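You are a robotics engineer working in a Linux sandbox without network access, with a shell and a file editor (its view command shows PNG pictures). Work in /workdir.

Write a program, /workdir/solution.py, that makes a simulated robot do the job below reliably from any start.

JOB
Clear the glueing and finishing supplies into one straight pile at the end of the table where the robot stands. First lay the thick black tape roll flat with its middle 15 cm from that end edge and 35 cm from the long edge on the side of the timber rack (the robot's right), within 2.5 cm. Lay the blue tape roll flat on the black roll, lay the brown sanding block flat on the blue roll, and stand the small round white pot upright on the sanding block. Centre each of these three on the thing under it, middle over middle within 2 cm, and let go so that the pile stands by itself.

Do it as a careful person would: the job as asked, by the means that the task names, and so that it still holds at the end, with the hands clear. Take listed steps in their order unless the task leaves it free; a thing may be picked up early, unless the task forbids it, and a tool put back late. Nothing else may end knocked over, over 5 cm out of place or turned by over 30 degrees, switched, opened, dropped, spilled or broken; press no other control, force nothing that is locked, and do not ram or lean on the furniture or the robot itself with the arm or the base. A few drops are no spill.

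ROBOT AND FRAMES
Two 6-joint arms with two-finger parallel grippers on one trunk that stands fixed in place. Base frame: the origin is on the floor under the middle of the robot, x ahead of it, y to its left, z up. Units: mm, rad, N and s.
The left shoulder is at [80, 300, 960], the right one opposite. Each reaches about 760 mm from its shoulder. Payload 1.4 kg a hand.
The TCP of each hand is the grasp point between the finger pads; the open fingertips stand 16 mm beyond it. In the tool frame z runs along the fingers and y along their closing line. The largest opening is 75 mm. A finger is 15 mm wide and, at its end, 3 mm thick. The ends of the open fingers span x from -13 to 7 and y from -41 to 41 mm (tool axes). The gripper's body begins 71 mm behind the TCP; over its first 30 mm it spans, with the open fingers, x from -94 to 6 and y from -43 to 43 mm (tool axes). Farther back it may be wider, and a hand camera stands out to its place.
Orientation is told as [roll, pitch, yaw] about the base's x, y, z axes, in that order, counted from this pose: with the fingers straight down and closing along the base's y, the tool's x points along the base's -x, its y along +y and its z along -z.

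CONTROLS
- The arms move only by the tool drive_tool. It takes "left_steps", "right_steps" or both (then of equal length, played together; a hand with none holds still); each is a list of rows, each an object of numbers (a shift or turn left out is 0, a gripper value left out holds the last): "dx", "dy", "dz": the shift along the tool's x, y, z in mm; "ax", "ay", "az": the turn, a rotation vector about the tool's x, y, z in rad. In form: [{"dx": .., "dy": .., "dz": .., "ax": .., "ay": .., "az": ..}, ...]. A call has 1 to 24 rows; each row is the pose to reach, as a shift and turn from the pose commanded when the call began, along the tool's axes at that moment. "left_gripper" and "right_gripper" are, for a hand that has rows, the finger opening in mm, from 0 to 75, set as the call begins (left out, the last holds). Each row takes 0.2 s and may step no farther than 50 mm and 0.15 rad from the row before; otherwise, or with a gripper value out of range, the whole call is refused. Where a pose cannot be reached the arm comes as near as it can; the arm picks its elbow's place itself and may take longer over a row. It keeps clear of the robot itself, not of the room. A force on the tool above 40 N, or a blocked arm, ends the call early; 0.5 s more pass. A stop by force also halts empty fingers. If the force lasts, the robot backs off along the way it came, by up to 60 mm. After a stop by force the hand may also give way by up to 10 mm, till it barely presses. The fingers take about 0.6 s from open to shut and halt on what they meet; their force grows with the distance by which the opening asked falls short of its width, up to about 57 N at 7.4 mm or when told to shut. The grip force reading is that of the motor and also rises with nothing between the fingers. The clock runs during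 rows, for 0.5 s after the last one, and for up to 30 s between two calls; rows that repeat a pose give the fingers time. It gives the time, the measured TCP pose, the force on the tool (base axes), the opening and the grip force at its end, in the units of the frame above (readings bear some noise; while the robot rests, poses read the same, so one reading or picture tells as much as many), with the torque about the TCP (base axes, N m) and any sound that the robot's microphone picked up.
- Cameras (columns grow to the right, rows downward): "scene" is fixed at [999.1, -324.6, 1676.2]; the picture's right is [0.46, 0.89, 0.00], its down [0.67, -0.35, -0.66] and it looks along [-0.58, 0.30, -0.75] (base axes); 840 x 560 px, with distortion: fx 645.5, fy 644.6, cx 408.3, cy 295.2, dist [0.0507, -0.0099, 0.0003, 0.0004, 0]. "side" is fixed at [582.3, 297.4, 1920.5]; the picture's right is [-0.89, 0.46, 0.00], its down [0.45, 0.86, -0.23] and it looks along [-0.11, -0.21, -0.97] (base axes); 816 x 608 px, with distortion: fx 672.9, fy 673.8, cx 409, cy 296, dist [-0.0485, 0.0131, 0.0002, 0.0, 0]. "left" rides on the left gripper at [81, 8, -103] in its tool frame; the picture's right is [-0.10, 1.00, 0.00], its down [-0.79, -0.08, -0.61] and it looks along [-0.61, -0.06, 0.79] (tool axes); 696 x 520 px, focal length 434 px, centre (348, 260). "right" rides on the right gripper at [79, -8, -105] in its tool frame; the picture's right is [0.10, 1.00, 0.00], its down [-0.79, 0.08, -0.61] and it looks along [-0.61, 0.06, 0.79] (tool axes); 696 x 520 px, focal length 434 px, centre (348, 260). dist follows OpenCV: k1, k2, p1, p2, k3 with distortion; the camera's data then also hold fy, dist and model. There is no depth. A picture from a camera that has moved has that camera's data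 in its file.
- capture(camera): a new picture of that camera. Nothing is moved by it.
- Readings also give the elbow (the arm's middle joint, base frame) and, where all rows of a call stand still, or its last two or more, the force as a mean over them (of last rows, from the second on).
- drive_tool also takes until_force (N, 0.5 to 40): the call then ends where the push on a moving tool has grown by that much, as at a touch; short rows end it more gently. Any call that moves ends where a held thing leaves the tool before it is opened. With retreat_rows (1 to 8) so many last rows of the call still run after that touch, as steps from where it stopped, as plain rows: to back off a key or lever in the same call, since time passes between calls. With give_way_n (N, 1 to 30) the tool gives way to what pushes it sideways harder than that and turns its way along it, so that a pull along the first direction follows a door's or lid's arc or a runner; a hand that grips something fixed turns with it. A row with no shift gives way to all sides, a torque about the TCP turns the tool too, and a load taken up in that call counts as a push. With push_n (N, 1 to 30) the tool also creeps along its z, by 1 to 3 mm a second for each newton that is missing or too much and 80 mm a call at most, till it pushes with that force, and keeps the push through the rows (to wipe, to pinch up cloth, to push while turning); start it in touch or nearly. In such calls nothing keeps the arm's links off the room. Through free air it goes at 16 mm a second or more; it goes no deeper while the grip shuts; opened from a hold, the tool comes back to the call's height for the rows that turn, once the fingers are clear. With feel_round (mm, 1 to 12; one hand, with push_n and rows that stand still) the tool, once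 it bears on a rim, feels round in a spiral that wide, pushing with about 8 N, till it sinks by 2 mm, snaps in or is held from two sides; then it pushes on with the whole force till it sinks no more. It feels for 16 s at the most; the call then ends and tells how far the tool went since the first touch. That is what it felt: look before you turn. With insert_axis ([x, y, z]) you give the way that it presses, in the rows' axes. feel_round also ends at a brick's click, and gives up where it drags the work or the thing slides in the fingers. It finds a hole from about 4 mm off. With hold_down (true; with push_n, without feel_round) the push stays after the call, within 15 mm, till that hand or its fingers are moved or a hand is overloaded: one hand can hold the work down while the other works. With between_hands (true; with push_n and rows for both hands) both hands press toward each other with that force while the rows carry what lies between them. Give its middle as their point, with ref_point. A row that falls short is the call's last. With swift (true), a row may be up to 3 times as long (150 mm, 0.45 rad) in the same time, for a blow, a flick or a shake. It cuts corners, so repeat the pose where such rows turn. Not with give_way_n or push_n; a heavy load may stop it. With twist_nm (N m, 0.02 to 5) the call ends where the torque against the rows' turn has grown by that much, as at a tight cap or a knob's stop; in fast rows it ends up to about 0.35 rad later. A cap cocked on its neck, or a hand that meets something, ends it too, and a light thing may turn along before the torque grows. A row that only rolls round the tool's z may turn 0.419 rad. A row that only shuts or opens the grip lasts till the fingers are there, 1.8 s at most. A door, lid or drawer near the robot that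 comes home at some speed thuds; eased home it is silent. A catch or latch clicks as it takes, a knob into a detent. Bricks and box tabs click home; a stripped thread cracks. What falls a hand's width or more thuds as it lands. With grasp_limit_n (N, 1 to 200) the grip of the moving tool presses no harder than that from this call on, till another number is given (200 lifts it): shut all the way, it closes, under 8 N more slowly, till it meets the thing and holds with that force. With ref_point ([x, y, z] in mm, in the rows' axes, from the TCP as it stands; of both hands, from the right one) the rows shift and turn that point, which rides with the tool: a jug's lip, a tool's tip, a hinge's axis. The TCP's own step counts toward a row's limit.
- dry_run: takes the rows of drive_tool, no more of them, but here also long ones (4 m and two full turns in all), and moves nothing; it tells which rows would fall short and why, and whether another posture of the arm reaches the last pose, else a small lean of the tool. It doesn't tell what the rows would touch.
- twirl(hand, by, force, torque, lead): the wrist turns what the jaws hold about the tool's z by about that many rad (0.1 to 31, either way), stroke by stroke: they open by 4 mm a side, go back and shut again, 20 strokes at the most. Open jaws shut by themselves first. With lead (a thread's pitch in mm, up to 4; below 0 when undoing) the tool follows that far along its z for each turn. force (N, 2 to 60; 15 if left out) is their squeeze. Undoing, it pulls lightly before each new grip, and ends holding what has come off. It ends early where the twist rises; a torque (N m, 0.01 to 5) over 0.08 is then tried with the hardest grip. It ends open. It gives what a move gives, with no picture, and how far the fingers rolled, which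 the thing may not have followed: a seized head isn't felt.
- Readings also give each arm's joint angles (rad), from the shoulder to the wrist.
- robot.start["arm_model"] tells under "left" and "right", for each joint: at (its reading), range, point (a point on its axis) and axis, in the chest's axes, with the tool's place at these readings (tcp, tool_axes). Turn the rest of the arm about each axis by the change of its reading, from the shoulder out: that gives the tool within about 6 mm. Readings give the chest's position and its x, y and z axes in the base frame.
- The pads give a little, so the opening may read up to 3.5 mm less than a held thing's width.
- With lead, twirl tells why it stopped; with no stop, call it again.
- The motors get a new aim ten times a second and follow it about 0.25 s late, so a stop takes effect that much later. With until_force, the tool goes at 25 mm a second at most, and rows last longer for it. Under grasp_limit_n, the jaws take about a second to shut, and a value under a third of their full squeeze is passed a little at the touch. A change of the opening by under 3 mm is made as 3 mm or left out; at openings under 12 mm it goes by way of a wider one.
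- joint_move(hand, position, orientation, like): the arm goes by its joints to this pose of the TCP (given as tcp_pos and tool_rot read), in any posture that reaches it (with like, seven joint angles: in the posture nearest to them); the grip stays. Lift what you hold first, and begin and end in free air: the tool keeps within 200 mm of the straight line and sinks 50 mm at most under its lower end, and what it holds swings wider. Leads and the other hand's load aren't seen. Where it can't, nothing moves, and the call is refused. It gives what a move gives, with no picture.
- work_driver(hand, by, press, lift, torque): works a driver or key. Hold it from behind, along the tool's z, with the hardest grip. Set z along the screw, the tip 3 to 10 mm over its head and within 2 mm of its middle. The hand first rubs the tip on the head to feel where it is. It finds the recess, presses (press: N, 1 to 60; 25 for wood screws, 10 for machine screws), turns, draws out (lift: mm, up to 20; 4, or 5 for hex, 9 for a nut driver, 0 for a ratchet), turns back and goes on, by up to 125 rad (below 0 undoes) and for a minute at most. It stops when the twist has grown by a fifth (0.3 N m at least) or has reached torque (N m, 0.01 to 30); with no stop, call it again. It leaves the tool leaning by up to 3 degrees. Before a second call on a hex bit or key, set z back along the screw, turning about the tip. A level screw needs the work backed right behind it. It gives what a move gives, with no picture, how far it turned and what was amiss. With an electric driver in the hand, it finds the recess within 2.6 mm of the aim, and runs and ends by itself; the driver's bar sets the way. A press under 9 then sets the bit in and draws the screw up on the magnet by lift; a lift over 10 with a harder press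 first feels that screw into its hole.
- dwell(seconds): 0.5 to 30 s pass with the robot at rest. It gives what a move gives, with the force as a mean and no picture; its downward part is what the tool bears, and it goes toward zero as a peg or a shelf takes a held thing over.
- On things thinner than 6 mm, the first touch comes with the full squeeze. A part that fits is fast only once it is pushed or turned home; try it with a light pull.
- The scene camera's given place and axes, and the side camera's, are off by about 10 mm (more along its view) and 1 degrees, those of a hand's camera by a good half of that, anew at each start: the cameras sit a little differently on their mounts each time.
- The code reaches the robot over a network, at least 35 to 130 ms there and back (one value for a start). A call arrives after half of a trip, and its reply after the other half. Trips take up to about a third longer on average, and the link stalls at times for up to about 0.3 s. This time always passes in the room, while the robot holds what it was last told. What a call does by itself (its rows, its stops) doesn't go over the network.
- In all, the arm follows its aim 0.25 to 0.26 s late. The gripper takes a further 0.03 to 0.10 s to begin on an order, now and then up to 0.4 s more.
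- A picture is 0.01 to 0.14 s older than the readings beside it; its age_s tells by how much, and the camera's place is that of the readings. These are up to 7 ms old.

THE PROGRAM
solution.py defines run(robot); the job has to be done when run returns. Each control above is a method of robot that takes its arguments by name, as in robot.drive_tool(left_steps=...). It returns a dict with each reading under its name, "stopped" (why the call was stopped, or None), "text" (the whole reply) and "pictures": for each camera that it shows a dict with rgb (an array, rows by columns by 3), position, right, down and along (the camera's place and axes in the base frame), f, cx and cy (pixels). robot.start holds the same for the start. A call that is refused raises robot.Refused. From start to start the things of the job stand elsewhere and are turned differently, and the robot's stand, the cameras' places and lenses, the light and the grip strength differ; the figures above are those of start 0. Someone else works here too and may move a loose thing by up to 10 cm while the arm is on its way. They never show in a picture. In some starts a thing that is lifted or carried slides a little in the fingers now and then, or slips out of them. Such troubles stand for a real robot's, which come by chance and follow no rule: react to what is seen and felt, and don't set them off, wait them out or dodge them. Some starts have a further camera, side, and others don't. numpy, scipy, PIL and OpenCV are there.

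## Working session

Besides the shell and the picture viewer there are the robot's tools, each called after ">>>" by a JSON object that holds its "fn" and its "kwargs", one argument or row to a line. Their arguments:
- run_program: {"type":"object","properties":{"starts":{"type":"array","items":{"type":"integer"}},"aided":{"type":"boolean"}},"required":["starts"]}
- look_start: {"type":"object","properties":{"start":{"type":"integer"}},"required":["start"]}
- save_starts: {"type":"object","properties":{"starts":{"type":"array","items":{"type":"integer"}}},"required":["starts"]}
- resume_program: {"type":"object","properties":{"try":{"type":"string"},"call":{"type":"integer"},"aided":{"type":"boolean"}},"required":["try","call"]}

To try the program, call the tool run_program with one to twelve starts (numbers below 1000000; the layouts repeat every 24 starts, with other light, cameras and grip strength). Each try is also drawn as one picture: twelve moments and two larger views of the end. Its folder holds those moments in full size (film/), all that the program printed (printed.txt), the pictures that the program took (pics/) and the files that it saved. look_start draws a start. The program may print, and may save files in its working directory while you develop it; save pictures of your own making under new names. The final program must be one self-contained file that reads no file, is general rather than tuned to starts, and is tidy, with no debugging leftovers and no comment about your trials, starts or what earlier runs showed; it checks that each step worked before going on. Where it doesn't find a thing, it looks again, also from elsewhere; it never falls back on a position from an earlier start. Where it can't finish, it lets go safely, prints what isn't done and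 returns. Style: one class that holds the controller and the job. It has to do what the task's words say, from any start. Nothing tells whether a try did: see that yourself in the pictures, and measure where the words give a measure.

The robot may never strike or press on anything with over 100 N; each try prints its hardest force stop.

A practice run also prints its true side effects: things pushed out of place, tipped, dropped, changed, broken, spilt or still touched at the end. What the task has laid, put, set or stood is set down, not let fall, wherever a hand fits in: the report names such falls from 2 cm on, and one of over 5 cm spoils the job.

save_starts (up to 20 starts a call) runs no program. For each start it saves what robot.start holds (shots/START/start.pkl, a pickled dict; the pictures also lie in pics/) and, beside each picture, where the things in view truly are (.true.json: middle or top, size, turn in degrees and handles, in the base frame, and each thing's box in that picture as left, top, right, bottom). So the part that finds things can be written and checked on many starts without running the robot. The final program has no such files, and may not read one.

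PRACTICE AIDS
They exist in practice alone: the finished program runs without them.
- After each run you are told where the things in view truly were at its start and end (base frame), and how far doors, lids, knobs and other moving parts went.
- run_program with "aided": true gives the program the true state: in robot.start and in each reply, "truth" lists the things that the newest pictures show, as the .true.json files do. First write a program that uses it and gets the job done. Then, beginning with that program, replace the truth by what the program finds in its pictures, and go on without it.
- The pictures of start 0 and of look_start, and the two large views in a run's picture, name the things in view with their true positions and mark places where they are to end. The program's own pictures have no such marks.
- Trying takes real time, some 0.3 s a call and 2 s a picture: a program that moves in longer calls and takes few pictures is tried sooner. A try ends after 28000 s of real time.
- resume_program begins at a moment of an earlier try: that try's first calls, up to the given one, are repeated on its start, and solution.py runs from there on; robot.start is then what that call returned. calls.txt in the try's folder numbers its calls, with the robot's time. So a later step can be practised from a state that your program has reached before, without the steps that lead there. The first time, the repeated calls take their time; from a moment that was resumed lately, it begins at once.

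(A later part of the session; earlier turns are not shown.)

```bash
cd /workdir; ls; ls dev runs; cat dev/p0_head.py dev/p1_geom.py
```

```text
dev
kin.py
mont.py
pics
runs
shots
solution.py
start0
summ.py
dev:
base.py
col.py
fcal.py
lib.py
ov.py
p0_head.py
p1_geom.py
p2_vision.py
t1.py
t2.py
t3.py
t4.py
tile.py

runs:
003_start0
"""Piles up a black tape roll, a blue tape roll, a sanding block and a pot at the near end of the table.

Lengths are in mm and angles in rad, in the robot's base frame. Every thing has a shape model that is fitted to
the edges in the pictures. All cameras together give the layout; the hand's own camera guides each grip and each
setting down, since the arms' readings are not exact.
"""
from types import SimpleNamespace as Record

import cv2
import numpy as np
from scipy.spatial.transform import Rotation

DEG = np.pi / 180
UP = np.array([0.0, 0.0, 1.0])
TOOL_DOWN = np.diag([-1.0, 1.0, -1.0])
HANDS = ("right", "left")
TABLE_TOP = 900.0
FROM_END_EDGE, FROM_LONG_EDGE = 150.0, 350.0

BLACK, BLUE, BLOCK, POT = ORDER = ("black tape roll", "blue tape roll", "sanding block", "white pot")
DRILL, TABLE = "drill", "table"

# Round things: (radius, height) along the outside. wall: radius at which they are pinched; depth: how far the
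# fingertips go below the top; opening: finger gap on the way in; held: finger gaps that show a good grip.
SHAPES = {
    BLACK: Record(height=48.0, radius=57.5, profile=[(57.5, 0), (57.5, 48)], core=39.7, wall=46.0,
                  depth=27.0, opening=56.0, held=(13.0, 36.0)),
    BLUE: Record(height=25.0, radius=56.0, profile=[(56.0, 0), (56.0, 25)], core=39.7, wall=46.0,
                 depth=19.0, opening=52.0, held=(12.0, 33.0)),
    BLOCK: Record(height=30.0, radius=63.0, half=np.array([55.0, 31.0]), core=None, wall=0.0,
                  depth=23.0, opening=75.0, held=(54.0, 68.0)),
    POT: Record(height=45.0, radius=42.0, profile=[(32.0, 0), (37.0, 4), (40.0, 14), (42.2, 44)], core=None,
                wall=38.0, depth=21.0, opening=38.0, held=(1.2, 18.0)),
}
# The drill as boxes (middle, half sizes), with x towards its chuck: battery, handle, head, chuck.
DRILL_BOXES = np.array([[(0, 0, 30), (56, 37, 30)], [(-18, 0, 115), (38, 19, 55)],
                        [(-12, 0, 198), (72, 31, 33)], [(110, 0, 198), (50, 22, 22)]], float)
BLOCK_CHAMFER, POT_INNER_RIM = 2.0, 39.7
CAMERA_PLACE, CAMERA_ROOT = np.array([86.0, 0.0, -114.0]), np.array([-43.0, 0.0, -135.0])
EDGE_WEIGHT = 1.0


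# ---------------------------------------------------------------- geometry

def turn(vector):
    return Rotation.from_rotvec(vector).as_matrix()


def turn_vector(matrix):
    return Rotation.from_matrix(matrix).as_rotvec()


def length(vectors):
    return np.linalg.norm(vectors, axis=-1)


def wrap(angle, period=2 * np.pi):
    return (angle + period / 2) % period - period / 2


def level(heading):
    """Unit vectors in the table's plane."""
    return np.stack([np.cos(heading), np.sin(heading), np.zeros_like(heading)], -1)


def heading_of(axes):
    return np.arctan2(-axes[..., 0, 1], axes[..., 1, 1])


def tool_axes(heading, pitch):
    """Fingers that close level and point along `heading`, raised from straight down by `pitch`."""
    heading, pitch = np.broadcast_arrays(np.asarray(heading, float), np.asarray(pitch, float))
    ahead, cos, sin = level(heading), np.cos(pitch)[..., None], np.sin(pitch)[..., None]
    return np.stack([-cos * ahead - sin * UP, level(heading + np.pi / 2), sin * ahead - cos * UP], -1)


def body(name, position, heading=0.0):
    """A rigid thing; its position is the middle of its underside."""
    return Record(name=name, position=np.array(position, float), axes=turn(heading * UP))


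def pose_of(position, axes):
    return Record(position=np.array(position, float), axes=np.array(axes, float))


def seen_from(frame, thing):
    """The thing's pose in another pose's coordinates."""
    return Record(name=thing.name, position=(thing.position - frame.position) @ frame.axes,
                  axes=frame.axes.T @ thing.axes)


def carried_by(frame, thing):
    return Record(name=thing.name, position=frame.position + frame.axes @ thing.position,
                  axes=frame.axes @ thing.axes)


def middle(thing):
    return thing.position + thing.axes[:, 2] * SHAPES[thing.name].height / 2


def circle(radius, height, count):
    return radius * level(np.arange(count) * 2 * np.pi / count) + height * UP


def box_corners(centre, half):
    return np.array(centre) + np.array(half) * [(x, y, z) for x in (-1, 1) for y in (-1, 1) for z in (-1, 1)]


def vertices(name, count):
    """Points in a thing's own frame whose convex hull is its shape."""
    shape = SHAPES[name]
    if name != BLOCK:
        return np.vstack([circle(radius, height, count) for radius, height in shape.profile])
    half = np.r_[shape.half, shape.height / 2]
    return np.vstack([box_corners(half * UP, half - BLOCK_CHAMFER * (1 - face)) for face in np.eye(3)])


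def filled(corners):
    """Points spread over a convex part, given its corners."""
    first, second = np.triu_indices(len(corners), 1)
    between = [corners[first] + (corners[second] - corners[first]) * t for t in (0.25, 0.5, 0.75)]
    points = np.vstack([corners, *between])
    return points[np.unique(np.round(points / 11), axis=0, return_index=True)[1]]


def distance_to(thing, points):
    """Signed distance from points to a thing's solid shape."""
    local = (points - thing.position) @ thing.axes
    if thing.name == TABLE:
        beyond = [local * [-1, -1, 1]]
    elif thing.name == DRILL:
        beyond = [abs(local - centre) - half for centre, half in DRILL_BOXES]
    else:
        shape = SHAPES[thing.name]
        upward = abs(local[..., 2:] - shape.height / 2) - shape.height / 2
        across = abs(local[..., :2]) - shape.half if thing.name == BLOCK else \
            length(local[..., :2])[..., None] - shape.radius
        beyond = [np.concatenate([across, upward], -1)]
    return np.min([length(np.maximum(b, 0)) + np.minimum(b.max(-1), 0) for b in beyond], 0)


def finger_parts(gap):
    """Both fingers as convex parts in the tool's frame."""
    sections = [(-9, 2.5, 15), (-28, 7, -14), (-60, 24, -56), (-94, 24, -70)]
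    parts = []
    for side in (-1, 1):
        rings = [[(x, side * (gap / 2 + y), z) for x in (8, far) for y in (0, thick)] for far, thick, z in sections]
        parts += [np.array(a + b, float) for a, b in zip(rings, rings[1:])]
    return parts


def palm_part(gap):
    return box_corners((-43, 0, -84), (51, max(45, gap / 2 + 24), 18))


def arm_dimensions(model, chest):
    """Link lengths and joint ranges, as angles between the links, from the robot's own description of an arm."""
    point, axis = np.array(model["point"]) + chest, np.array(model["axis"])
    ranges = np.array(model["range"]) - np.array(model["at"])[:, None]
    ahead = np.cross(axis[1], UP)
    wrist = point[6] + axis[6] * ((point[5] - point[6]) @ axis[6])
    links = np.diff([point[1], point[3], point[4], wrist], axis=0)
    rise = np.arctan2(links[:, 2], links @ ahead)
    return Record(base=np.array([*point[0, :2], point[1, 2]]), offset=(point[1] - point[0]) @ ahead,
                  camera=CAMERA_PLACE, links=length(links),
                  wrist=np.array(model["tool_axes"]) @ (wrist - chest - model["tcp"]),
                  ranges=[ranges[1] - rise[0], ranges[3] + rise[0] - rise[1], ranges[4] + rise[1] - rise[2],
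                          np.array(model["range"][5]) - np.pi / 2, np.array(model["range"][6])])


def posture(arm, position, axes):
    """For tool poses: the reserve of reach (below 0: out of reach), and balls (centres, radii) round the links."""
    wrist = position + axes @ arm.wrist
    swing = np.arctan2(*(wrist - arm.base).T[1::-1])
    ahead, across = level(swing), level(swing + np.pi / 2)
    fingers = axes[..., 2]
    sideways = (fingers * across).sum(-1)
    last = fingers - sideways[:, None] * across
    last /= length(last)[:, None]
    shoulder, bend = arm.base + arm.offset * ahead, wrist - arm.links[2] * last
    span = bend - shoulder
    upper, fore, reach = arm.links[0], arm.links[1], length(span)
    lift = np.arccos(np.clip((upper ** 2 + reach ** 2 - fore ** 2) / (2 * upper * reach), -1, 1))
    rise = np.arctan2(span[:, 2], (span * ahead).sum(-1)) + lift
    elbow = shoulder + upper * (np.cos(rise)[:, None] * ahead + np.sin(rise)[:, None] * UP)
    rises = [rise] + [np.arctan2(link[:, 2], (link * ahead).sum(-1)) for link in (bend - elbow, last)]
    under = np.cross(across, last)
    roll = np.arctan2((axes[..., 1] * under).sum(-1), (axes[..., 0] * under).sum(-1))
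    angles = [-rises[0], rises[0] - rises[1], rises[1] - rises[2], np.arcsin(sideways), roll]
    reserve = np.min([upper + fore - reach] + [200 * np.minimum(angle - low, high - angle)
                                               for angle, (low, high) in zip(angles, arm.ranges)], 0)
    chain = [(shoulder, elbow, 8, 42), (elbow, bend, 8, 42), (bend, wrist + 60 * fingers, 5, 34),
             (wrist - 52 * under, wrist - 62 * under, 2, 40)]
    balls = [(a + (b - a) * t, radius) for a, b, count, radius in chain for t in np.linspace(0, 1, count)]
    balls += [(position + axes @ (arm.camera + t * (CAMERA_ROOT - arm.camera)), 8 if t else 19)
              for t in np.linspace(0, 0.8, 7)]
    return reserve, np.stack([centre for centre, _ in balls], 1), np.array([radius for _, radius in balls], float)
```

```bash
cd /workdir; cat dev/p2_vision.py
```

```text
# ---------------------------------------------------------------- pictures

def ramp(values, none, full):
    return np.clip((values - none) / (full - none), 0, 1)


def view_of(picture, pose):
    """A picture with its camera; the columns of the pose's axes are right, down and along."""
    rgb = cv2.GaussianBlur(picture["rgb"].astype(np.float32), (0, 0), 0.7)
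    return Record(position=pose.position.copy(), axes=pose.axes.copy(), rgb=rgb,
                  free=np.ones(rgb.shape[:2], np.float32), centre=np.array([picture["cx"], picture["cy"]]),
                  focal=np.array([picture["f"], picture.get("fy", picture["f"])]),
                  dist=np.array(picture.get("dist", np.zeros(5)), float))


def project(view, points):
    """Pixels of points, and their depths. What lies behind the camera lands far outside the picture."""
    local = (points - view.position) @ view.axes
    depth = local[..., 2]
    flat = local[..., :2] / np.maximum(depth, 1)[..., None]
    if view.dist.any():
        k1, k2, p1, p2, k3 = view.dist
        x, y = np.clip(flat[..., 0], -1, 1), np.clip(flat[..., 1], -1, 1)
        r2 = x * x + y * y
        flat = flat * (1 + r2 * (k1 + r2 * (k2 + r2 * k3)))[..., None] + np.stack(
            [2 * p1 * x * y + p2 * (r2 + 2 * x * x), p1 * (r2 + 2 * y * y) + 2 * p2 * x * y], -1)
    return np.clip(flat * view.focal + view.centre, -2e4, 2e4), depth


def sample(image, pixels):
    """Values of an image at pixels; 0 outside it."""
    flat = pixels.reshape(-1, 2).astype(np.float32)
    grid = np.pad(flat, ((0, 512 - len(flat) % 512), (0, 0))).reshape(-1, 512, 2)
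    values = cv2.remap(image, grid, None, cv2.INTER_LINEAR).reshape(-1, *image.shape[2:])
    return values[:len(flat)].reshape(pixels.shape[:-1] + image.shape[2:])


def mask_out(view, parts, centres, radii):
    """Marks the robot's own convex parts and balls as hiding the picture."""
    for part in parts:
        pixels, depth = project(view, part)
        if depth.min() > 10:
            cv2.fillConvexPoly(view.free, cv2.convexHull(pixels.astype(np.int32)), 0)
    for pixel, depth, radius in zip(*project(view, centres), radii):
        if depth > 2 * radius:
            cv2.circle(view.free, tuple(pixel.astype(int).tolist()), int(radius * view.focal[0] / depth), 0, -1)
    view.free = cv2.erode(view.free, np.ones((5, 5), np.uint8), borderValue=0)


def tones(rgb):
    """Brightness, blue against yellow, and red against green, all as logarithms."""
    log = np.log(rgb + 6)
    return np.stack([log.mean(-1), log[..., 2] - log[..., :2].mean(-1), log[..., 0] - log[..., 1]], -1)


def table_tone(view):
    """The colour of the table ahead of the robot, or None if too little of it shows."""
    points = np.stack(np.meshgrid(np.arange(480, 860, 10.0), np.arange(-240, 420, 10.0), TABLE_TOP), -1)
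    pixels = project(view, points.reshape(-1, 3))[0]
    seen = tones(sample(view.rgb, pixels[sample(view.free, pixels) > 0.99]))
    if len(seen) < 100:
        return None
    return np.median(seen[seen[:, 0] >= np.percentile(seen[:, 0], 30)], 0)


def likeness(view, wood):
    """For each thing a map, from 0 to 1, of how much a pixel has its colour, judged against the table's."""
    light, blue, red = np.moveaxis(tones(view.rgb) - wood.astype(np.float32), -1, 0)
    is_blue = ramp(blue, 0.33, 0.48) * ramp(red, -0.08, -0.14)
    is_green = ramp(red, -0.12, -0.18) * ramp(blue, 0.12, 0.04)
    dark = np.maximum(ramp(light, -0.85, -1.15), ramp(light, -0.35, -0.55) * ramp(blue, 0.06, 0.12))
    return {BLUE: is_blue, DRILL: is_green, BLACK: dark * ramp(red, -0.16, -0.11) * ramp(red, 0.14, 0.09),
            BLOCK: ramp(red, 0.08, 0.13) * ramp(red, 0.5, 0.4),
            POT: ramp(blue, 0.07, 0.15) * ramp(blue, 0.4, 0.3) * ramp(light, -0.85, -0.55) * ramp(red, -0.16, -0.11),
            TABLE: ramp(red, -0.06, -0.03) * ramp(red, 0.11, 0.07) * ramp(blue, 0.14, 0.08)
            * ramp(blue, -0.24, -0.15) * ramp(light, -1.0, -0.6)}


def hidden(view, points, things):
    """Which points lie behind one of the things."""
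    way = view.position - points
    steps = np.minimum(np.arange(3, 330, 9.0), length(way)[:, None])
    rays = points[:, None] + steps[..., None] * (way / length(way)[:, None])[:, None]
    return np.any([np.zeros(len(points), bool)] + [(distance_to(t, rays) < 0.5).any(1) for t in things], 0)


def normals_of(view, points, tangents, outward):
    """Unit normals in the picture to a curve, on the side that `outward` points to."""
    pixels = project(view, points)[0]
    along = project(view, points + 0.1 * tangents)[0] - pixels
    normals = along[:, ::-1] * [-1, 1] / np.maximum(length(along), 1e-9)[:, None]
    return normals * np.sign((normals * (project(view, points + 0.1 * outward)[0] - pixels)).sum(1))[:, None]


def outline(view, thing):
    """Points on the edges that a thing shows (in its own frame) and the picture's normals that lead out of it.

    Also tells which of them lie on the pot's near rim, where only the brightness changes.
    """
    def placed(points):
        return thing.position + points @ thing.axes.T

    if thing.name == TABLE:
        steps = np.arange(10, 800, 10.0)[:, None]
        along = np.repeat(np.eye(3)[:2], len(steps), 0)
        points = along * np.tile(steps, (2, 1))
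        normals = normals_of(view, placed(points), along @ thing.axes.T, -along[:, [1, 0, 2]] @ thing.axes.T)
        return points, normals, np.zeros(len(points), bool)
    shape, corners = SHAPES[thing.name], vertices(thing.name, 72)
    pixels, depth = project(view, placed(corners))
    if depth.min() < 15:
        return np.zeros((0, 3)), np.zeros((0, 2)), np.zeros(0, bool)
    hull = cv2.convexHull(pixels.astype(np.float32), returnPoints=False)[:, 0]
    sides = pixels[np.roll(hull, -1)] - pixels[hull]
    ends = np.cumsum(length(sides))
    marks = (np.arange(80) + 0.5) * ends[-1] / 80
    side = np.searchsorted(ends, marks)
    left = ((ends[side] - marks) / length(sides)[side])[:, None]
    points = left * corners[hull[side]] + (1 - left) * corners[np.roll(hull, -1)[side]]
    normals = sides[side, ::-1] * [1, -1] / length(sides)[side, None]
    normals *= np.sign(((pixels[hull[side]] - pixels.mean(0)) * normals).sum(1))[:, None]
    eye = (view.position - thing.position) @ thing.axes - shape.height * UP
    inner = np.zeros((0, 3))
    if shape.core and eye[2] > 0.2 * length(eye):
        inner = circle(shape.core, shape.height, 36)
    if thing.name == POT and eye[2] > 0.2 * length(eye):
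        inner = circle(POT_INNER_RIM, shape.height, 72)
        inner = inner[inner[:, :2] @ eye[:2] > 0.3 * POT_INNER_RIM * length(eye[:2])]
        distinct = points[:, 2] > 0.7 * shape.height
        points, normals = points[distinct], normals[distinct]
    inward = -inner * [1, 1, 0] @ thing.axes.T / 40
    normals = np.vstack([normals, normals_of(view, placed(inner), np.cross(thing.axes[:, 2], inward), inward)])
    return np.vstack([points, inner]), normals, (np.arange(len(normals)) >= len(points)) & (thing.name == POT)


def find_edges(view, like, pixels, normals, span, rim=False):
    """Along each normal, the pixel where the colour `like` ends (on a rim: darkens), and if there is such an edge."""
    offsets = np.arange(-span - 2.5, span + 2.6, 0.5)
    lines = pixels[:, None] + normals[:, None] * offsets[:, None]
    rgb, inside, free = sample(view.rgb, lines), sample(like, lines), sample(view.free, lines)
    change = (rgb[:, 6:-4] - rgb[:, 4:-6]) / (rgb.mean((1, 2)) + 15)[:, None, None]
    grey, rim = change.mean(-1), np.reshape(rim, (-1, 1))
    strength = np.where(rim, (-grey).clip(0), np.hypot(grey, 2.5 * length(change - grey[..., None])))
    score = strength * np.where(rim, inside[:, 10:], inside[:, :-10] * (1 - 0.85 * inside[:, 10:]))
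    score *= free[:, :-10] * free[:, 10:]
    rows = np.arange(len(pixels))
    best = (score * (1 - 0.3 * abs(offsets[5:-5]) / span)).argmax(1)
    around = np.clip(best[:, None] + np.arange(-3, 4), 0, strength.shape[1] - 1)
    weights = strength[rows[:, None], around]
    weights = np.maximum(weights - 0.6 * weights.max(1)[:, None], 0) + 1e-9
    offset = (weights * offsets[5:-5][around]).sum(1) / weights.sum(1)
    return pixels + normals * offset[:, None], score[rows, best] > 0.012


def match(view, thing, span, others=()):
    """Pairs the visible points of a thing's outline with edges in the picture."""
    points, normals, rim = outline(view, thing)
    placed = thing.position + points @ thing.axes.T
    pixels = project(view, placed)[0]
    visible = np.all([sample(view.free, pixels + side * normals) > 0.99 for side in (-3, 3)], 0)
    visible &= ~hidden(view, placed, [other for other in others if other.name not in (thing.name, TABLE)])
    edges, found = find_edges(view, view.like[thing.name], pixels[visible], normals[visible], span, rim[visible])
    near = max(1.5, 0.8 * view.focal[0] / length(thing.position - view.position))
    close = found & (length(edges - pixels[visible]) < near)
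    return Record(view=view, thing=thing, points=points[visible][found], normals=normals[visible][found],
                  edges=edges[found], seen=visible.sum() / max(len(visible), 1),
                  support=close.sum() / max(visible.sum(), 1))


def loose(item, shift, swing, pivot=None):
    """Lets a fit move a camera or thing, by about `shift` along and `swing` about the axes through `pivot`."""
    return Record(item=item, slack=np.r_[np.broadcast_to(shift, 3), np.broadcast_to(swing, 3)].clip(1e-6),
                  pivot=np.array(item.position if pivot is None else pivot, float), moved=np.zeros(6))


def adjust(matches, unknowns, tolerance, rounds=4):
    """Moves the unknown cameras and things so that the outlines lie on their edges (robust least squares)."""
    slack = np.concatenate([unknown.slack for unknown in unknowns])
    for _ in range(rounds):
        system = np.eye(len(slack))
        pull = -np.concatenate([unknown.moved for unknown in unknowns]) / slack
        for pairs in matches:
            placed = pairs.thing.position + pairs.points @ pairs.thing.axes.T
            pixels = project(pairs.view, placed)[0]
            error = ((pairs.edges - pixels) * pairs.normals).sum(1)
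            slope = np.stack([((project(pairs.view, placed + 0.01 * step)[0] - pixels) * pairs.normals).sum(1)
                              for step in np.eye(3)], 1) / 0.01
            jacobian = np.hstack([((unknown.item is pairs.thing) - (unknown.item is pairs.view))
                                  * np.hstack([slope, np.cross(placed - unknown.pivot, slope)])
                                  for unknown in unknowns]) * slack
            weights = EDGE_WEIGHT / (1 + (error / tolerance) ** 2) ** 2
            system += jacobian.T @ (weights[:, None] * jacobian)
            pull += jacobian.T @ (weights * error)
        for unknown, step in zip(unknowns, (np.linalg.solve(system, pull) * slack).reshape(-1, 6)):
            item, swing = unknown.item, turn(step[3:])
            item.position = unknown.pivot + step[:3] + swing @ (item.position - unknown.pivot)
            item.axes = swing @ item.axes
            unknown.pivot += step[:3]
            unknown.moved += step


def fit(view, thing, shift, swing, others=(), spans=(12, 8, 5, 3, 2.5), pivot=None):
    """Fits one thing's pose to a picture, and returns the last match."""
    unknown = loose(thing, shift, swing, middle(thing) if pivot is None else pivot)
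    for span in spans:
        adjust([match(view, thing, span, others)], [unknown], 0.7 * span)
    return match(view, thing, 3, others)


def colour_scores(view, name, places, headings):
    """How well a thing's colour fills its shape, and stops there, if it stood at each of the places."""
    shape = SHAPES[name]
    outward = circle(1, 0, 16)
    rim = shape.radius * outward
    if name == BLOCK:
        rim = np.array([(x, y, 0) for x in (-1, -0.5, 0, 0.5, 1) for y in (-1, -0.4, 0.4, 1)
                        if (abs(x) == 1) != (abs(y) == 1)])
        outward, rim = np.trunc(rim), rim * [*shape.half, 0]
    axes = Rotation.from_rotvec(headings[:, None] * UP).as_matrix().transpose(0, 2, 1)
    rim, outward = places[:, None] + rim @ axes, outward @ axes
    facing = ((view.position - rim) * outward).sum(-1, keepdims=True) > 0
    top = rim - 8 * outward + shape.height * UP
    wall = np.where(facing, rim - 5 * outward + 0.4 * shape.height * UP, top)
    centre = 0.7 * places[:, None] + 0.3 * rim + shape.height * UP
    halo = rim + 11 * outward + ~facing * shape.height * UP
    inside, outside = ([top, wall], [halo, centre[:, ::2]]) if shape.core else ([top, wall, centre], [halo])
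    means = []
    for group, doubt in ((inside, 0.0), (outside, 0.3)):
        pixels = project(view, np.concatenate(group, 1))[0]
        free, like = sample(view.free, pixels), sample(view.like[name], pixels)
        spare = 0.15 * free.shape[1]
        means.append(((free * like).sum(1) + spare * doubt) / (free.sum(1) + spare))
    return means[0] - means[1]


def locate(view, name, places, swing, others=()):
    """The best fit of a thing among candidate places in one picture, or None if it is not there."""
    headings = np.arange(0, 180, 15) * DEG if name == BLOCK else np.zeros(1)
    pixels = project(view, places + SHAPES[name].height / 2 * UP)[0]
    places = places[(abs(pixels - view.centre) < view.centre + 80).all(1)]
    if not len(places):
        return None
    scores = np.array([colour_scores(view, name, places, np.full(len(places), h)) for h in headings])
    heading, score = headings[scores.argmax(0)], scores.max(0)
    results = []
    while len(results) < 3 and score.max() > 0.3:
        best = score.argmax()
        thing = body(name, places[best], heading[best])
        wide = 12 * view.focal[0] / length(thing.position - view.position)
        result = fit(view, thing, 30, (swing, swing, 0.3 if name == BLOCK else 0), others,
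                     np.geomspace(max(wide, 6), 2.5, 6))
        result.merit = result.support * min(1, 0.5 + result.seen) + 0.5 * score[best]
        results.append(result)
        score[length((places - places[best])[:, :2]) < 45] = 0
        if result.merit > 1.1:
            break
    return max((r for r in results if r.support > 0.55 and r.seen > 0.25), key=lambda r: r.merit, default=None)


def grid(centre, half, step, heights=(0,)):
    """Candidate places round a centre."""
    xs, ys = (np.arange(-(h // step), h // step + 1) * step for h in np.broadcast_to(half, 2))
    return np.array(centre, float) + np.stack(np.meshgrid(xs, ys, np.array(heights, float)), -1).reshape(-1, 3)


def locate_table(views, others):
    """The table as a frame at its near right corner, from the two lines along which the wood ends."""
    steps, across = np.arange(0, 700, 12.0), np.arange(-260, 261, 4.0)
    best = None
    for heading in np.arange(-8, 8.1, 1) * DEG:
        origin, axes = np.array([420.0, -380.0, TABLE_TOP]), turn(heading * UP)
        corner, total = origin.copy(), []
        for normal, along, start in ((axes[:, 0], axes[:, 1], 120), (axes[:, 1], axes[:, 0], 30)):
            points = origin + across[:, None, None] * normal + (start + steps)[:, None] * along
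            score = 0
            for view in views:
                pixels = [project(view, points + side * normal)[0] for side in (6, 14, -6, -14)]
                free = np.prod([sample(view.free, p) for p in pixels], 0)
                wood = [sample(view.like[TABLE], p) for p in pixels]
                score = score + (free * (np.minimum(*wood[:2]) - np.maximum(*wood[2:]))).clip(-0.1).sum(1)
            corner += across[score.argmax()] * normal
            total.append(score.max())
        if best is None or sum(total) > sum(best[0]):
            best = total, body(TABLE, corner, heading)
    return best[1] if min(best[0]) > 5 else None


def locate_drill(views):
    """The pose at which the drill's green shell and its dark ends best cover their colours, or None."""
    shell = [(x, 24 * np.cos(a), 198 + 24 * np.sin(a)) for x in (-52, -30, 20, 42) for a in np.arange(0, 6, np.pi / 4)]
    shell += [(x, y, 50) for x in (-44, -15, 15, 42) for y in (-27, 27)]
    ends = [(x, y, 198) for x in (-80, -72, 60, 96, 108) for y in (-9, 9)]
    ends += [(x, y, 12) for x in (-52, 52) for y in (-33, 33)]

    def best_of(places, headings):
        axes = Rotation.from_rotvec(headings[:, None] * UP).as_matrix().transpose(0, 2, 1)
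        score = 0
        for points, colour, weight in ((shell, DRILL, 1), (ends, BLACK, 0.5)):
            covered, shown = 0, 0.2 * len(points)
            for view in views:
                pixels = project(view, places[:, None, None] + np.array(points, float) @ axes)[0]
                free = sample(view.free, pixels)
                covered, shown = covered + (free * sample(view.like[colour], pixels)).sum(-1), shown + free.sum(-1)
            score = score + weight * covered / shown
        place, heading = np.nonzero(score > score.max() - 0.03)
        mean = np.angle(np.exp(1j * headings[heading]).sum())
        return score.max(), body(DRILL, places[place].mean(0), mean)

    places = grid((620, 60, TABLE_TOP), (260, 560), 10)
    green = sum(sample(view.like[DRILL], project(view, places + (198 + up) * UP)[0])
                for view in views for up in (-15, 0, 15))
    if green.max() < 1:
        return None
    _, rough = best_of(places[np.argsort(-green)[:300]], np.arange(0, 360, 12) * DEG)
    score, drill = best_of(grid(rough.position, 18, 3), heading_of(rough.axes) + np.arange(-15, 16, 3) * DEG)
    return drill if score > 0.4 else None


def calibrate_on_fingers(view, gap):
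    """Corrects the pose of a hand's camera, given in the tool's frame, until the fingers' outline fits."""
    corners = np.array([(7, 21.3, -50), (7, 6.35, -14), (7, 1.75, 12.3), (7, -0.9, 12.3), (-8.4, 0, 14.3),
                        (-42, 0, -35)]) + [0, gap / 2, 0]
    points, tangents = [], []
    for side in (1, -1):
        line = corners * [1, side, 1]
        for a, b, count in zip(line, line[1:], (12, 8, 3, 5, 12)):
            points.append(a + (b - a) * np.linspace(0.15, 0.85, count)[:, None])
            tangents.append(np.tile(side * (b - a) / length(b - a), (count, 1)))
    points, tangents = np.vstack(points), np.vstack(tangents)
    light = tones(view.rgb)[..., 0]
    dark = ramp(light - np.percentile(light, 75), -0.25, -0.6)
    tool, camera = pose_of(np.zeros(3), np.eye(3)), loose(view, 5, 0.5 * DEG)
    for span in (60, 40, 25, 15, 8, 5, 3, 3):
        pixels = project(view, points)[0]
        along = project(view, points + 0.1 * tangents)[0] - pixels
        normals = along[:, ::-1] * [-1, 1] / length(along)[:, None]
        edges, found = find_edges(view, dark, pixels, normals, span)
        adjust([Record(view=view, thing=tool, points=points[found], normals=normals[found], edges=edges[found])],
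               [camera], 0.7 * span)
    return np.mean(found & (length(edges - pixels) < 1.5)) > 0.7
```

```bash
cd /workdir; cat dev/lib.py dev/base.py dev/tile.py; cat solution.py | head -150
```

```text
import pickle,sys,json,glob,os,time
for _f in sorted(glob.glob('/workdir/dev/p[0-2]_*.py')): exec(compile(open(_f).read(),_f,'exec'))
NAMES={BLACK:'duct tape',BLUE:'masking tape',BLOCK:'sanding block',POT:'glue pot'}
STARTS=sorted(int(p.split('/')[-2]) for p in glob.glob('/workdir/shots/*/start.pkl'))
def load(s):
    d=pickle.load(open(f'/workdir/shots/{s}/start.pkl','rb')); th={}
    for f in glob.glob(f'/workdir/shots/{s}/pics/*.true.json'):
        for t in json.load(open(f))['things']: th[t['name']]=t
    return d,truth_bodies(th)
def truth_bodies(th):
    T={n:body(n,[*th[m]['centre'][:2],th[m]['foot_top_z'][0]],th[m]['yaw']*DEG*(n==BLOCK)) for n,m in NAMES.items() if m in th}
    if 'number 5 battery pack' in th: b=th['number 5 battery pack']; T[DRILL]=body(DRILL,[*b['centre'][:2],900],b['yaw']*DEG)
    if 'near table end' in th: e=th['near table end']['top']; T[TABLE]=body(TABLE,[e[0]-140,e[1]-450,900])
    return T
def toolpose(d,h): return pose_of(d[h+'_tcp_pos'],Rotation.from_euler('xyz',d[h+'_tool_rot']).as_matrix()@TOOL_DOWN)
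def campose(p): return pose_of(p['position'],np.array([p['right'],p['down'],p['along']]).T)
def fixedview(d,c):
    p=d['pictures'][c]; v=view_of(p,campose(p))
    for h in HANDS:
        t=toolpose(d,h); arm=arm_dimensions(d['arm_model'][h],np.array(d['chest position']))
        _,B,r=posture(arm,t.position[None],t.axes[None])
        mask_out(v,[t.position+q@t.axes.T for q in finger_parts(75)+[palm_part(75)]],B[0],r)
    v.like=likeness(v,table_tone(v)); return v
def draw(v,ms,k=1):
    im=np.clip(v.rgb*(0.6+0.4*v.free[...,None]),0,255).astype(np.uint8)
    im=cv2.resize(im,None,fx=k,fy=k,interpolation=cv2.INTER_CUBIC)
    for m in ms:
        if m is None: continue
        for p in m.edges: cv2.circle(im,tuple(((p+.5)*k).astype(int).tolist()),1,(0,255,0),-1)
        pts=outline(v,m.thing)[0]
        for p in project(v,m.thing.position+pts@m.thing.axes.T)[0]: cv2.circle(im,tuple(((p+.5)*k).astype(int).tolist()),1,(255,0,0),-1)
    return im[:,:,::-1].copy()
import numpy as np, pickle, time
from scipy.spatial.transform import Rotation as Rot
R0=np.diag([-1.,1,-1])
def rotv(v): return Rot.from_rotvec(v).as_matrix()
def ori(az,pitch): return rotv([0,0,az])@rotv([0,-pitch,0])@R0
class X:
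    def __init__(s,robot):
        s.r=robot; s.st=dict(robot.start); s.log=[]; s.truth={}; s.take('start',robot.start)
    def take(s,tag,rep):
        s.st.update(rep)
        for t in rep.get('truth',[]) or []:
            s.truth[t['name']]=t
        s.log.append((tag,{k:v for k,v in rep.items()}))
        return rep
    def pose(s,h):
        return np.array(s.st[h+'_tcp_pos']), Rot.from_euler('xyz',s.st[h+'_tool_rot']).as_matrix()@R0
    def go(s,h,p,R,gap=None,step=25,tag='',**kw):
        p0,Ra=s.pose(h); d=Ra.T@(np.array(p)-p0); w=Rot.from_matrix(Ra.T@R).as_rotvec()
        n=int(min(24,max(1,np.ceil(np.linalg.norm(d)/step),np.ceil(np.linalg.norm(w)/0.08))))
        rows=[dict(zip(('dx','dy','dz','ax','ay','az'),map(float,np.r_[d,w]*(i+1)/n))) for i in range(n)]
        a={h+'_steps':rows}; a.update(kw)
        if gap is not None: a[h+'_gripper']=gap
        t=time.time(); rep=s.take(tag or 'go',s.r.drive_tool(**a))
        p1,R1=s.pose(h)
        print(tag,h,'n',n,'err',np.round(p1-p,1),np.round(np.degrees(Rot.from_matrix(R1@R.T).as_rotvec()),1),'F',rep[h+'_ft_force'],'gap',rep[h+'_finger_gap'],rep[h+'_finger_force'],rep['stopped'],list(rep.get('pictures',{})),'t',rep['clock'],round(time.time()-t,2))
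        return rep
    def grip(s,h,gap,n=5,**kw):
        rep=s.take('grip',s.r.drive_tool(**{h+'_steps':[{}]*n,h+'_gripper':gap},**kw))
        print('grip',h,gap,'->',rep[h+'_finger_gap'],rep[h+'_finger_force'],rep[h+'_tcp_pos'],rep[h+'_ft_force'],rep['stopped'])
        return rep
    def cap(s,c,tag=''):
        return s.take('cap_'+c+'_'+tag,s.r.capture(camera=c))
    def save(s):
        pickle.dump(s.log,open('log.pkl','wb'))
import sys,cv2,numpy as np,os
out=sys.argv[1]; cols=int(sys.argv[2]); w=int(sys.argv[3]); ims=[]
for f in sys.argv[4:]:
    im=cv2.imread(f); h=int(w*0.747)
    im=cv2.resize(im,(w,h),interpolation=cv2.INTER_AREA)
    if 'left' in f or 'right' in f: im=im[::-1,::-1].copy()
    cv2.putText(im,os.path.basename(f)[:-4],(5,18),0,0.55,(0,255,255),2); ims.append(im)
while len(ims)%cols: ims.append(np.zeros_like(ims[0]))
cv2.imwrite(out,np.vstack([np.hstack(ims[i:i+cols]) for i in range(0,len(ims),cols)]))
import numpy as np, pickle, time
from scipy.spatial.transform import Rotation as Rot
R0=np.diag([-1.,1,-1])
def rotv(v): return Rot.from_rotvec(v).as_matrix()
def ori(az,pitch): return rotv([0,0,az])@rotv([0,-pitch,0])@R0
class X:
    def __init__(s,robot):
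        s.r=robot; s.st=dict(robot.start); s.log=[]; s.truth={}; s.take('start',robot.start)
    def take(s,tag,rep):
        s.st.update(rep)
        for t in rep.get('truth',[]) or []:
            s.truth[t['name']]=t
        s.log.append((tag,{k:v for k,v in rep.items()}))
        return rep
    def pose(s,h):
        return np.array(s.st[h+'_tcp_pos']), Rot.from_euler('xyz',s.st[h+'_tool_rot']).as_matrix()@R0
    def go(s,h,p,R,gap=None,step=25,tag='',**kw):
        p0,Ra=s.pose(h); d=Ra.T@(np.array(p)-p0); w=Rot.from_matrix(Ra.T@R).as_rotvec()
        n=int(min(24,max(1,np.ceil(np.linalg.norm(d)/step),np.ceil(np.linalg.norm(w)/0.08))))
        rows=[dict(zip(('dx','dy','dz','ax','ay','az'),map(float,np.r_[d,w]*(i+1)/n))) for i in range(n)]
        a={h+'_steps':rows}; a.update(kw)
        if gap is not None: a[h+'_gripper']=gap
        t=time.time(); rep=s.take(tag or 'go',s.r.drive_tool(**a))
        p1,R1=s.pose(h)
        print(tag,h,'n',n,'err',np.round(p1-p,1),np.round(np.degrees(Rot.from_matrix(R1@R.T).as_rotvec()),1),'F',rep[h+'_ft_force'],'gap',rep[h+'_finger_gap'],rep[h+'_finger_force'],rep['stopped'],list(rep.get('pictures',{})),'t',rep['clock'],round(time.time()-t,2))
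        return rep
    def grip(s,h,gap,n=5,**kw):
        rep=s.take('grip',s.r.drive_tool(**{h+'_steps':[{}]*n,h+'_gripper':gap},**kw))
        print('grip',h,gap,'->',rep[h+'_finger_gap'],rep[h+'_finger_force'],rep[h+'_tcp_pos'],rep[h+'_ft_force'],rep['stopped'])
        return rep
    def cap(s,c,tag=''):
        return s.take('cap_'+c+'_'+tag,s.r.capture(camera=c))
    def save(s):
        pickle.dump(s.log,open('log.pkl','wb'))
def run(robot):
    x=X(robot)
    print(type(robot.start.get('truth')), str(robot.start.get('truth'))[:600])
    try:
        h='right'
        p,R=x.pose(h)
        r=x.go(h,p+[0,0,120],R,tag='up')
        print(r['text']); print(r.keys())
        c=np.array(x.truth['duct tape']['centre'])
        az=np.arctan2(c[1]+300,c[0]-60)+0.3
        R=ori(az,np.radians(35))
        side=np.array([-np.sin(az),np.cos(az),0])
        g=c+side*48; g[2]=938
        x.go(h,[420,-250,1080],ori(0.2,0.3),tag='ready'); r=x.cap(h,'ready'); print(r['text']); print(r.keys())
        x.go(h,g+[-40,-20,110],R,tag='pre',gap=60); x.cap(h,'pre')
        x.go(h,g+[0,0,60],R,tag='pre2'); 
        x.go(h,g+[0,0,60],R,tag='pre3'); 
        x.go(h,g+[0,0,60],R,tag='pre4'); x.cap(h,'pre4'); x.cap('scene'); x.cap('side')
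        x.go(h,g,R,tag='down',step=8); x.cap(h,'down'); x.cap('scene')
        x.grip(h,0,n=6); x.cap(h,'gripped')
        x.go(h,g+[0,0,40],R,tag='lift',step=8); x.cap(h,'lift'); x.cap('scene'); x.cap('side')
        goal=np.array([550,-10,938.]); az=np.arctan2(290,490)+0.3
        side=np.array([-np.sin(az),np.cos(az),0]); R=ori(az,np.radians(35)); g=goal+48*side
        x.go(h,g+[0,0,40],R,tag='carry',step=10); x.cap(h,'carry')
        for z in (20,10,5,0,-3,-6,-9):
            p,R1=x.pose(h)
            x.go(h,g+[0,0,z],R,tag='lower%d'%z,step=4)
        x.cap(h,'low')
        x.grip(h,55); x.cap(h,'open')
        x.go(h,g+[0,0,70],R,tag='off',step=8); x.cap(h,'off'); x.cap('scene'); x.cap('side')
    finally:
        x.save()
```

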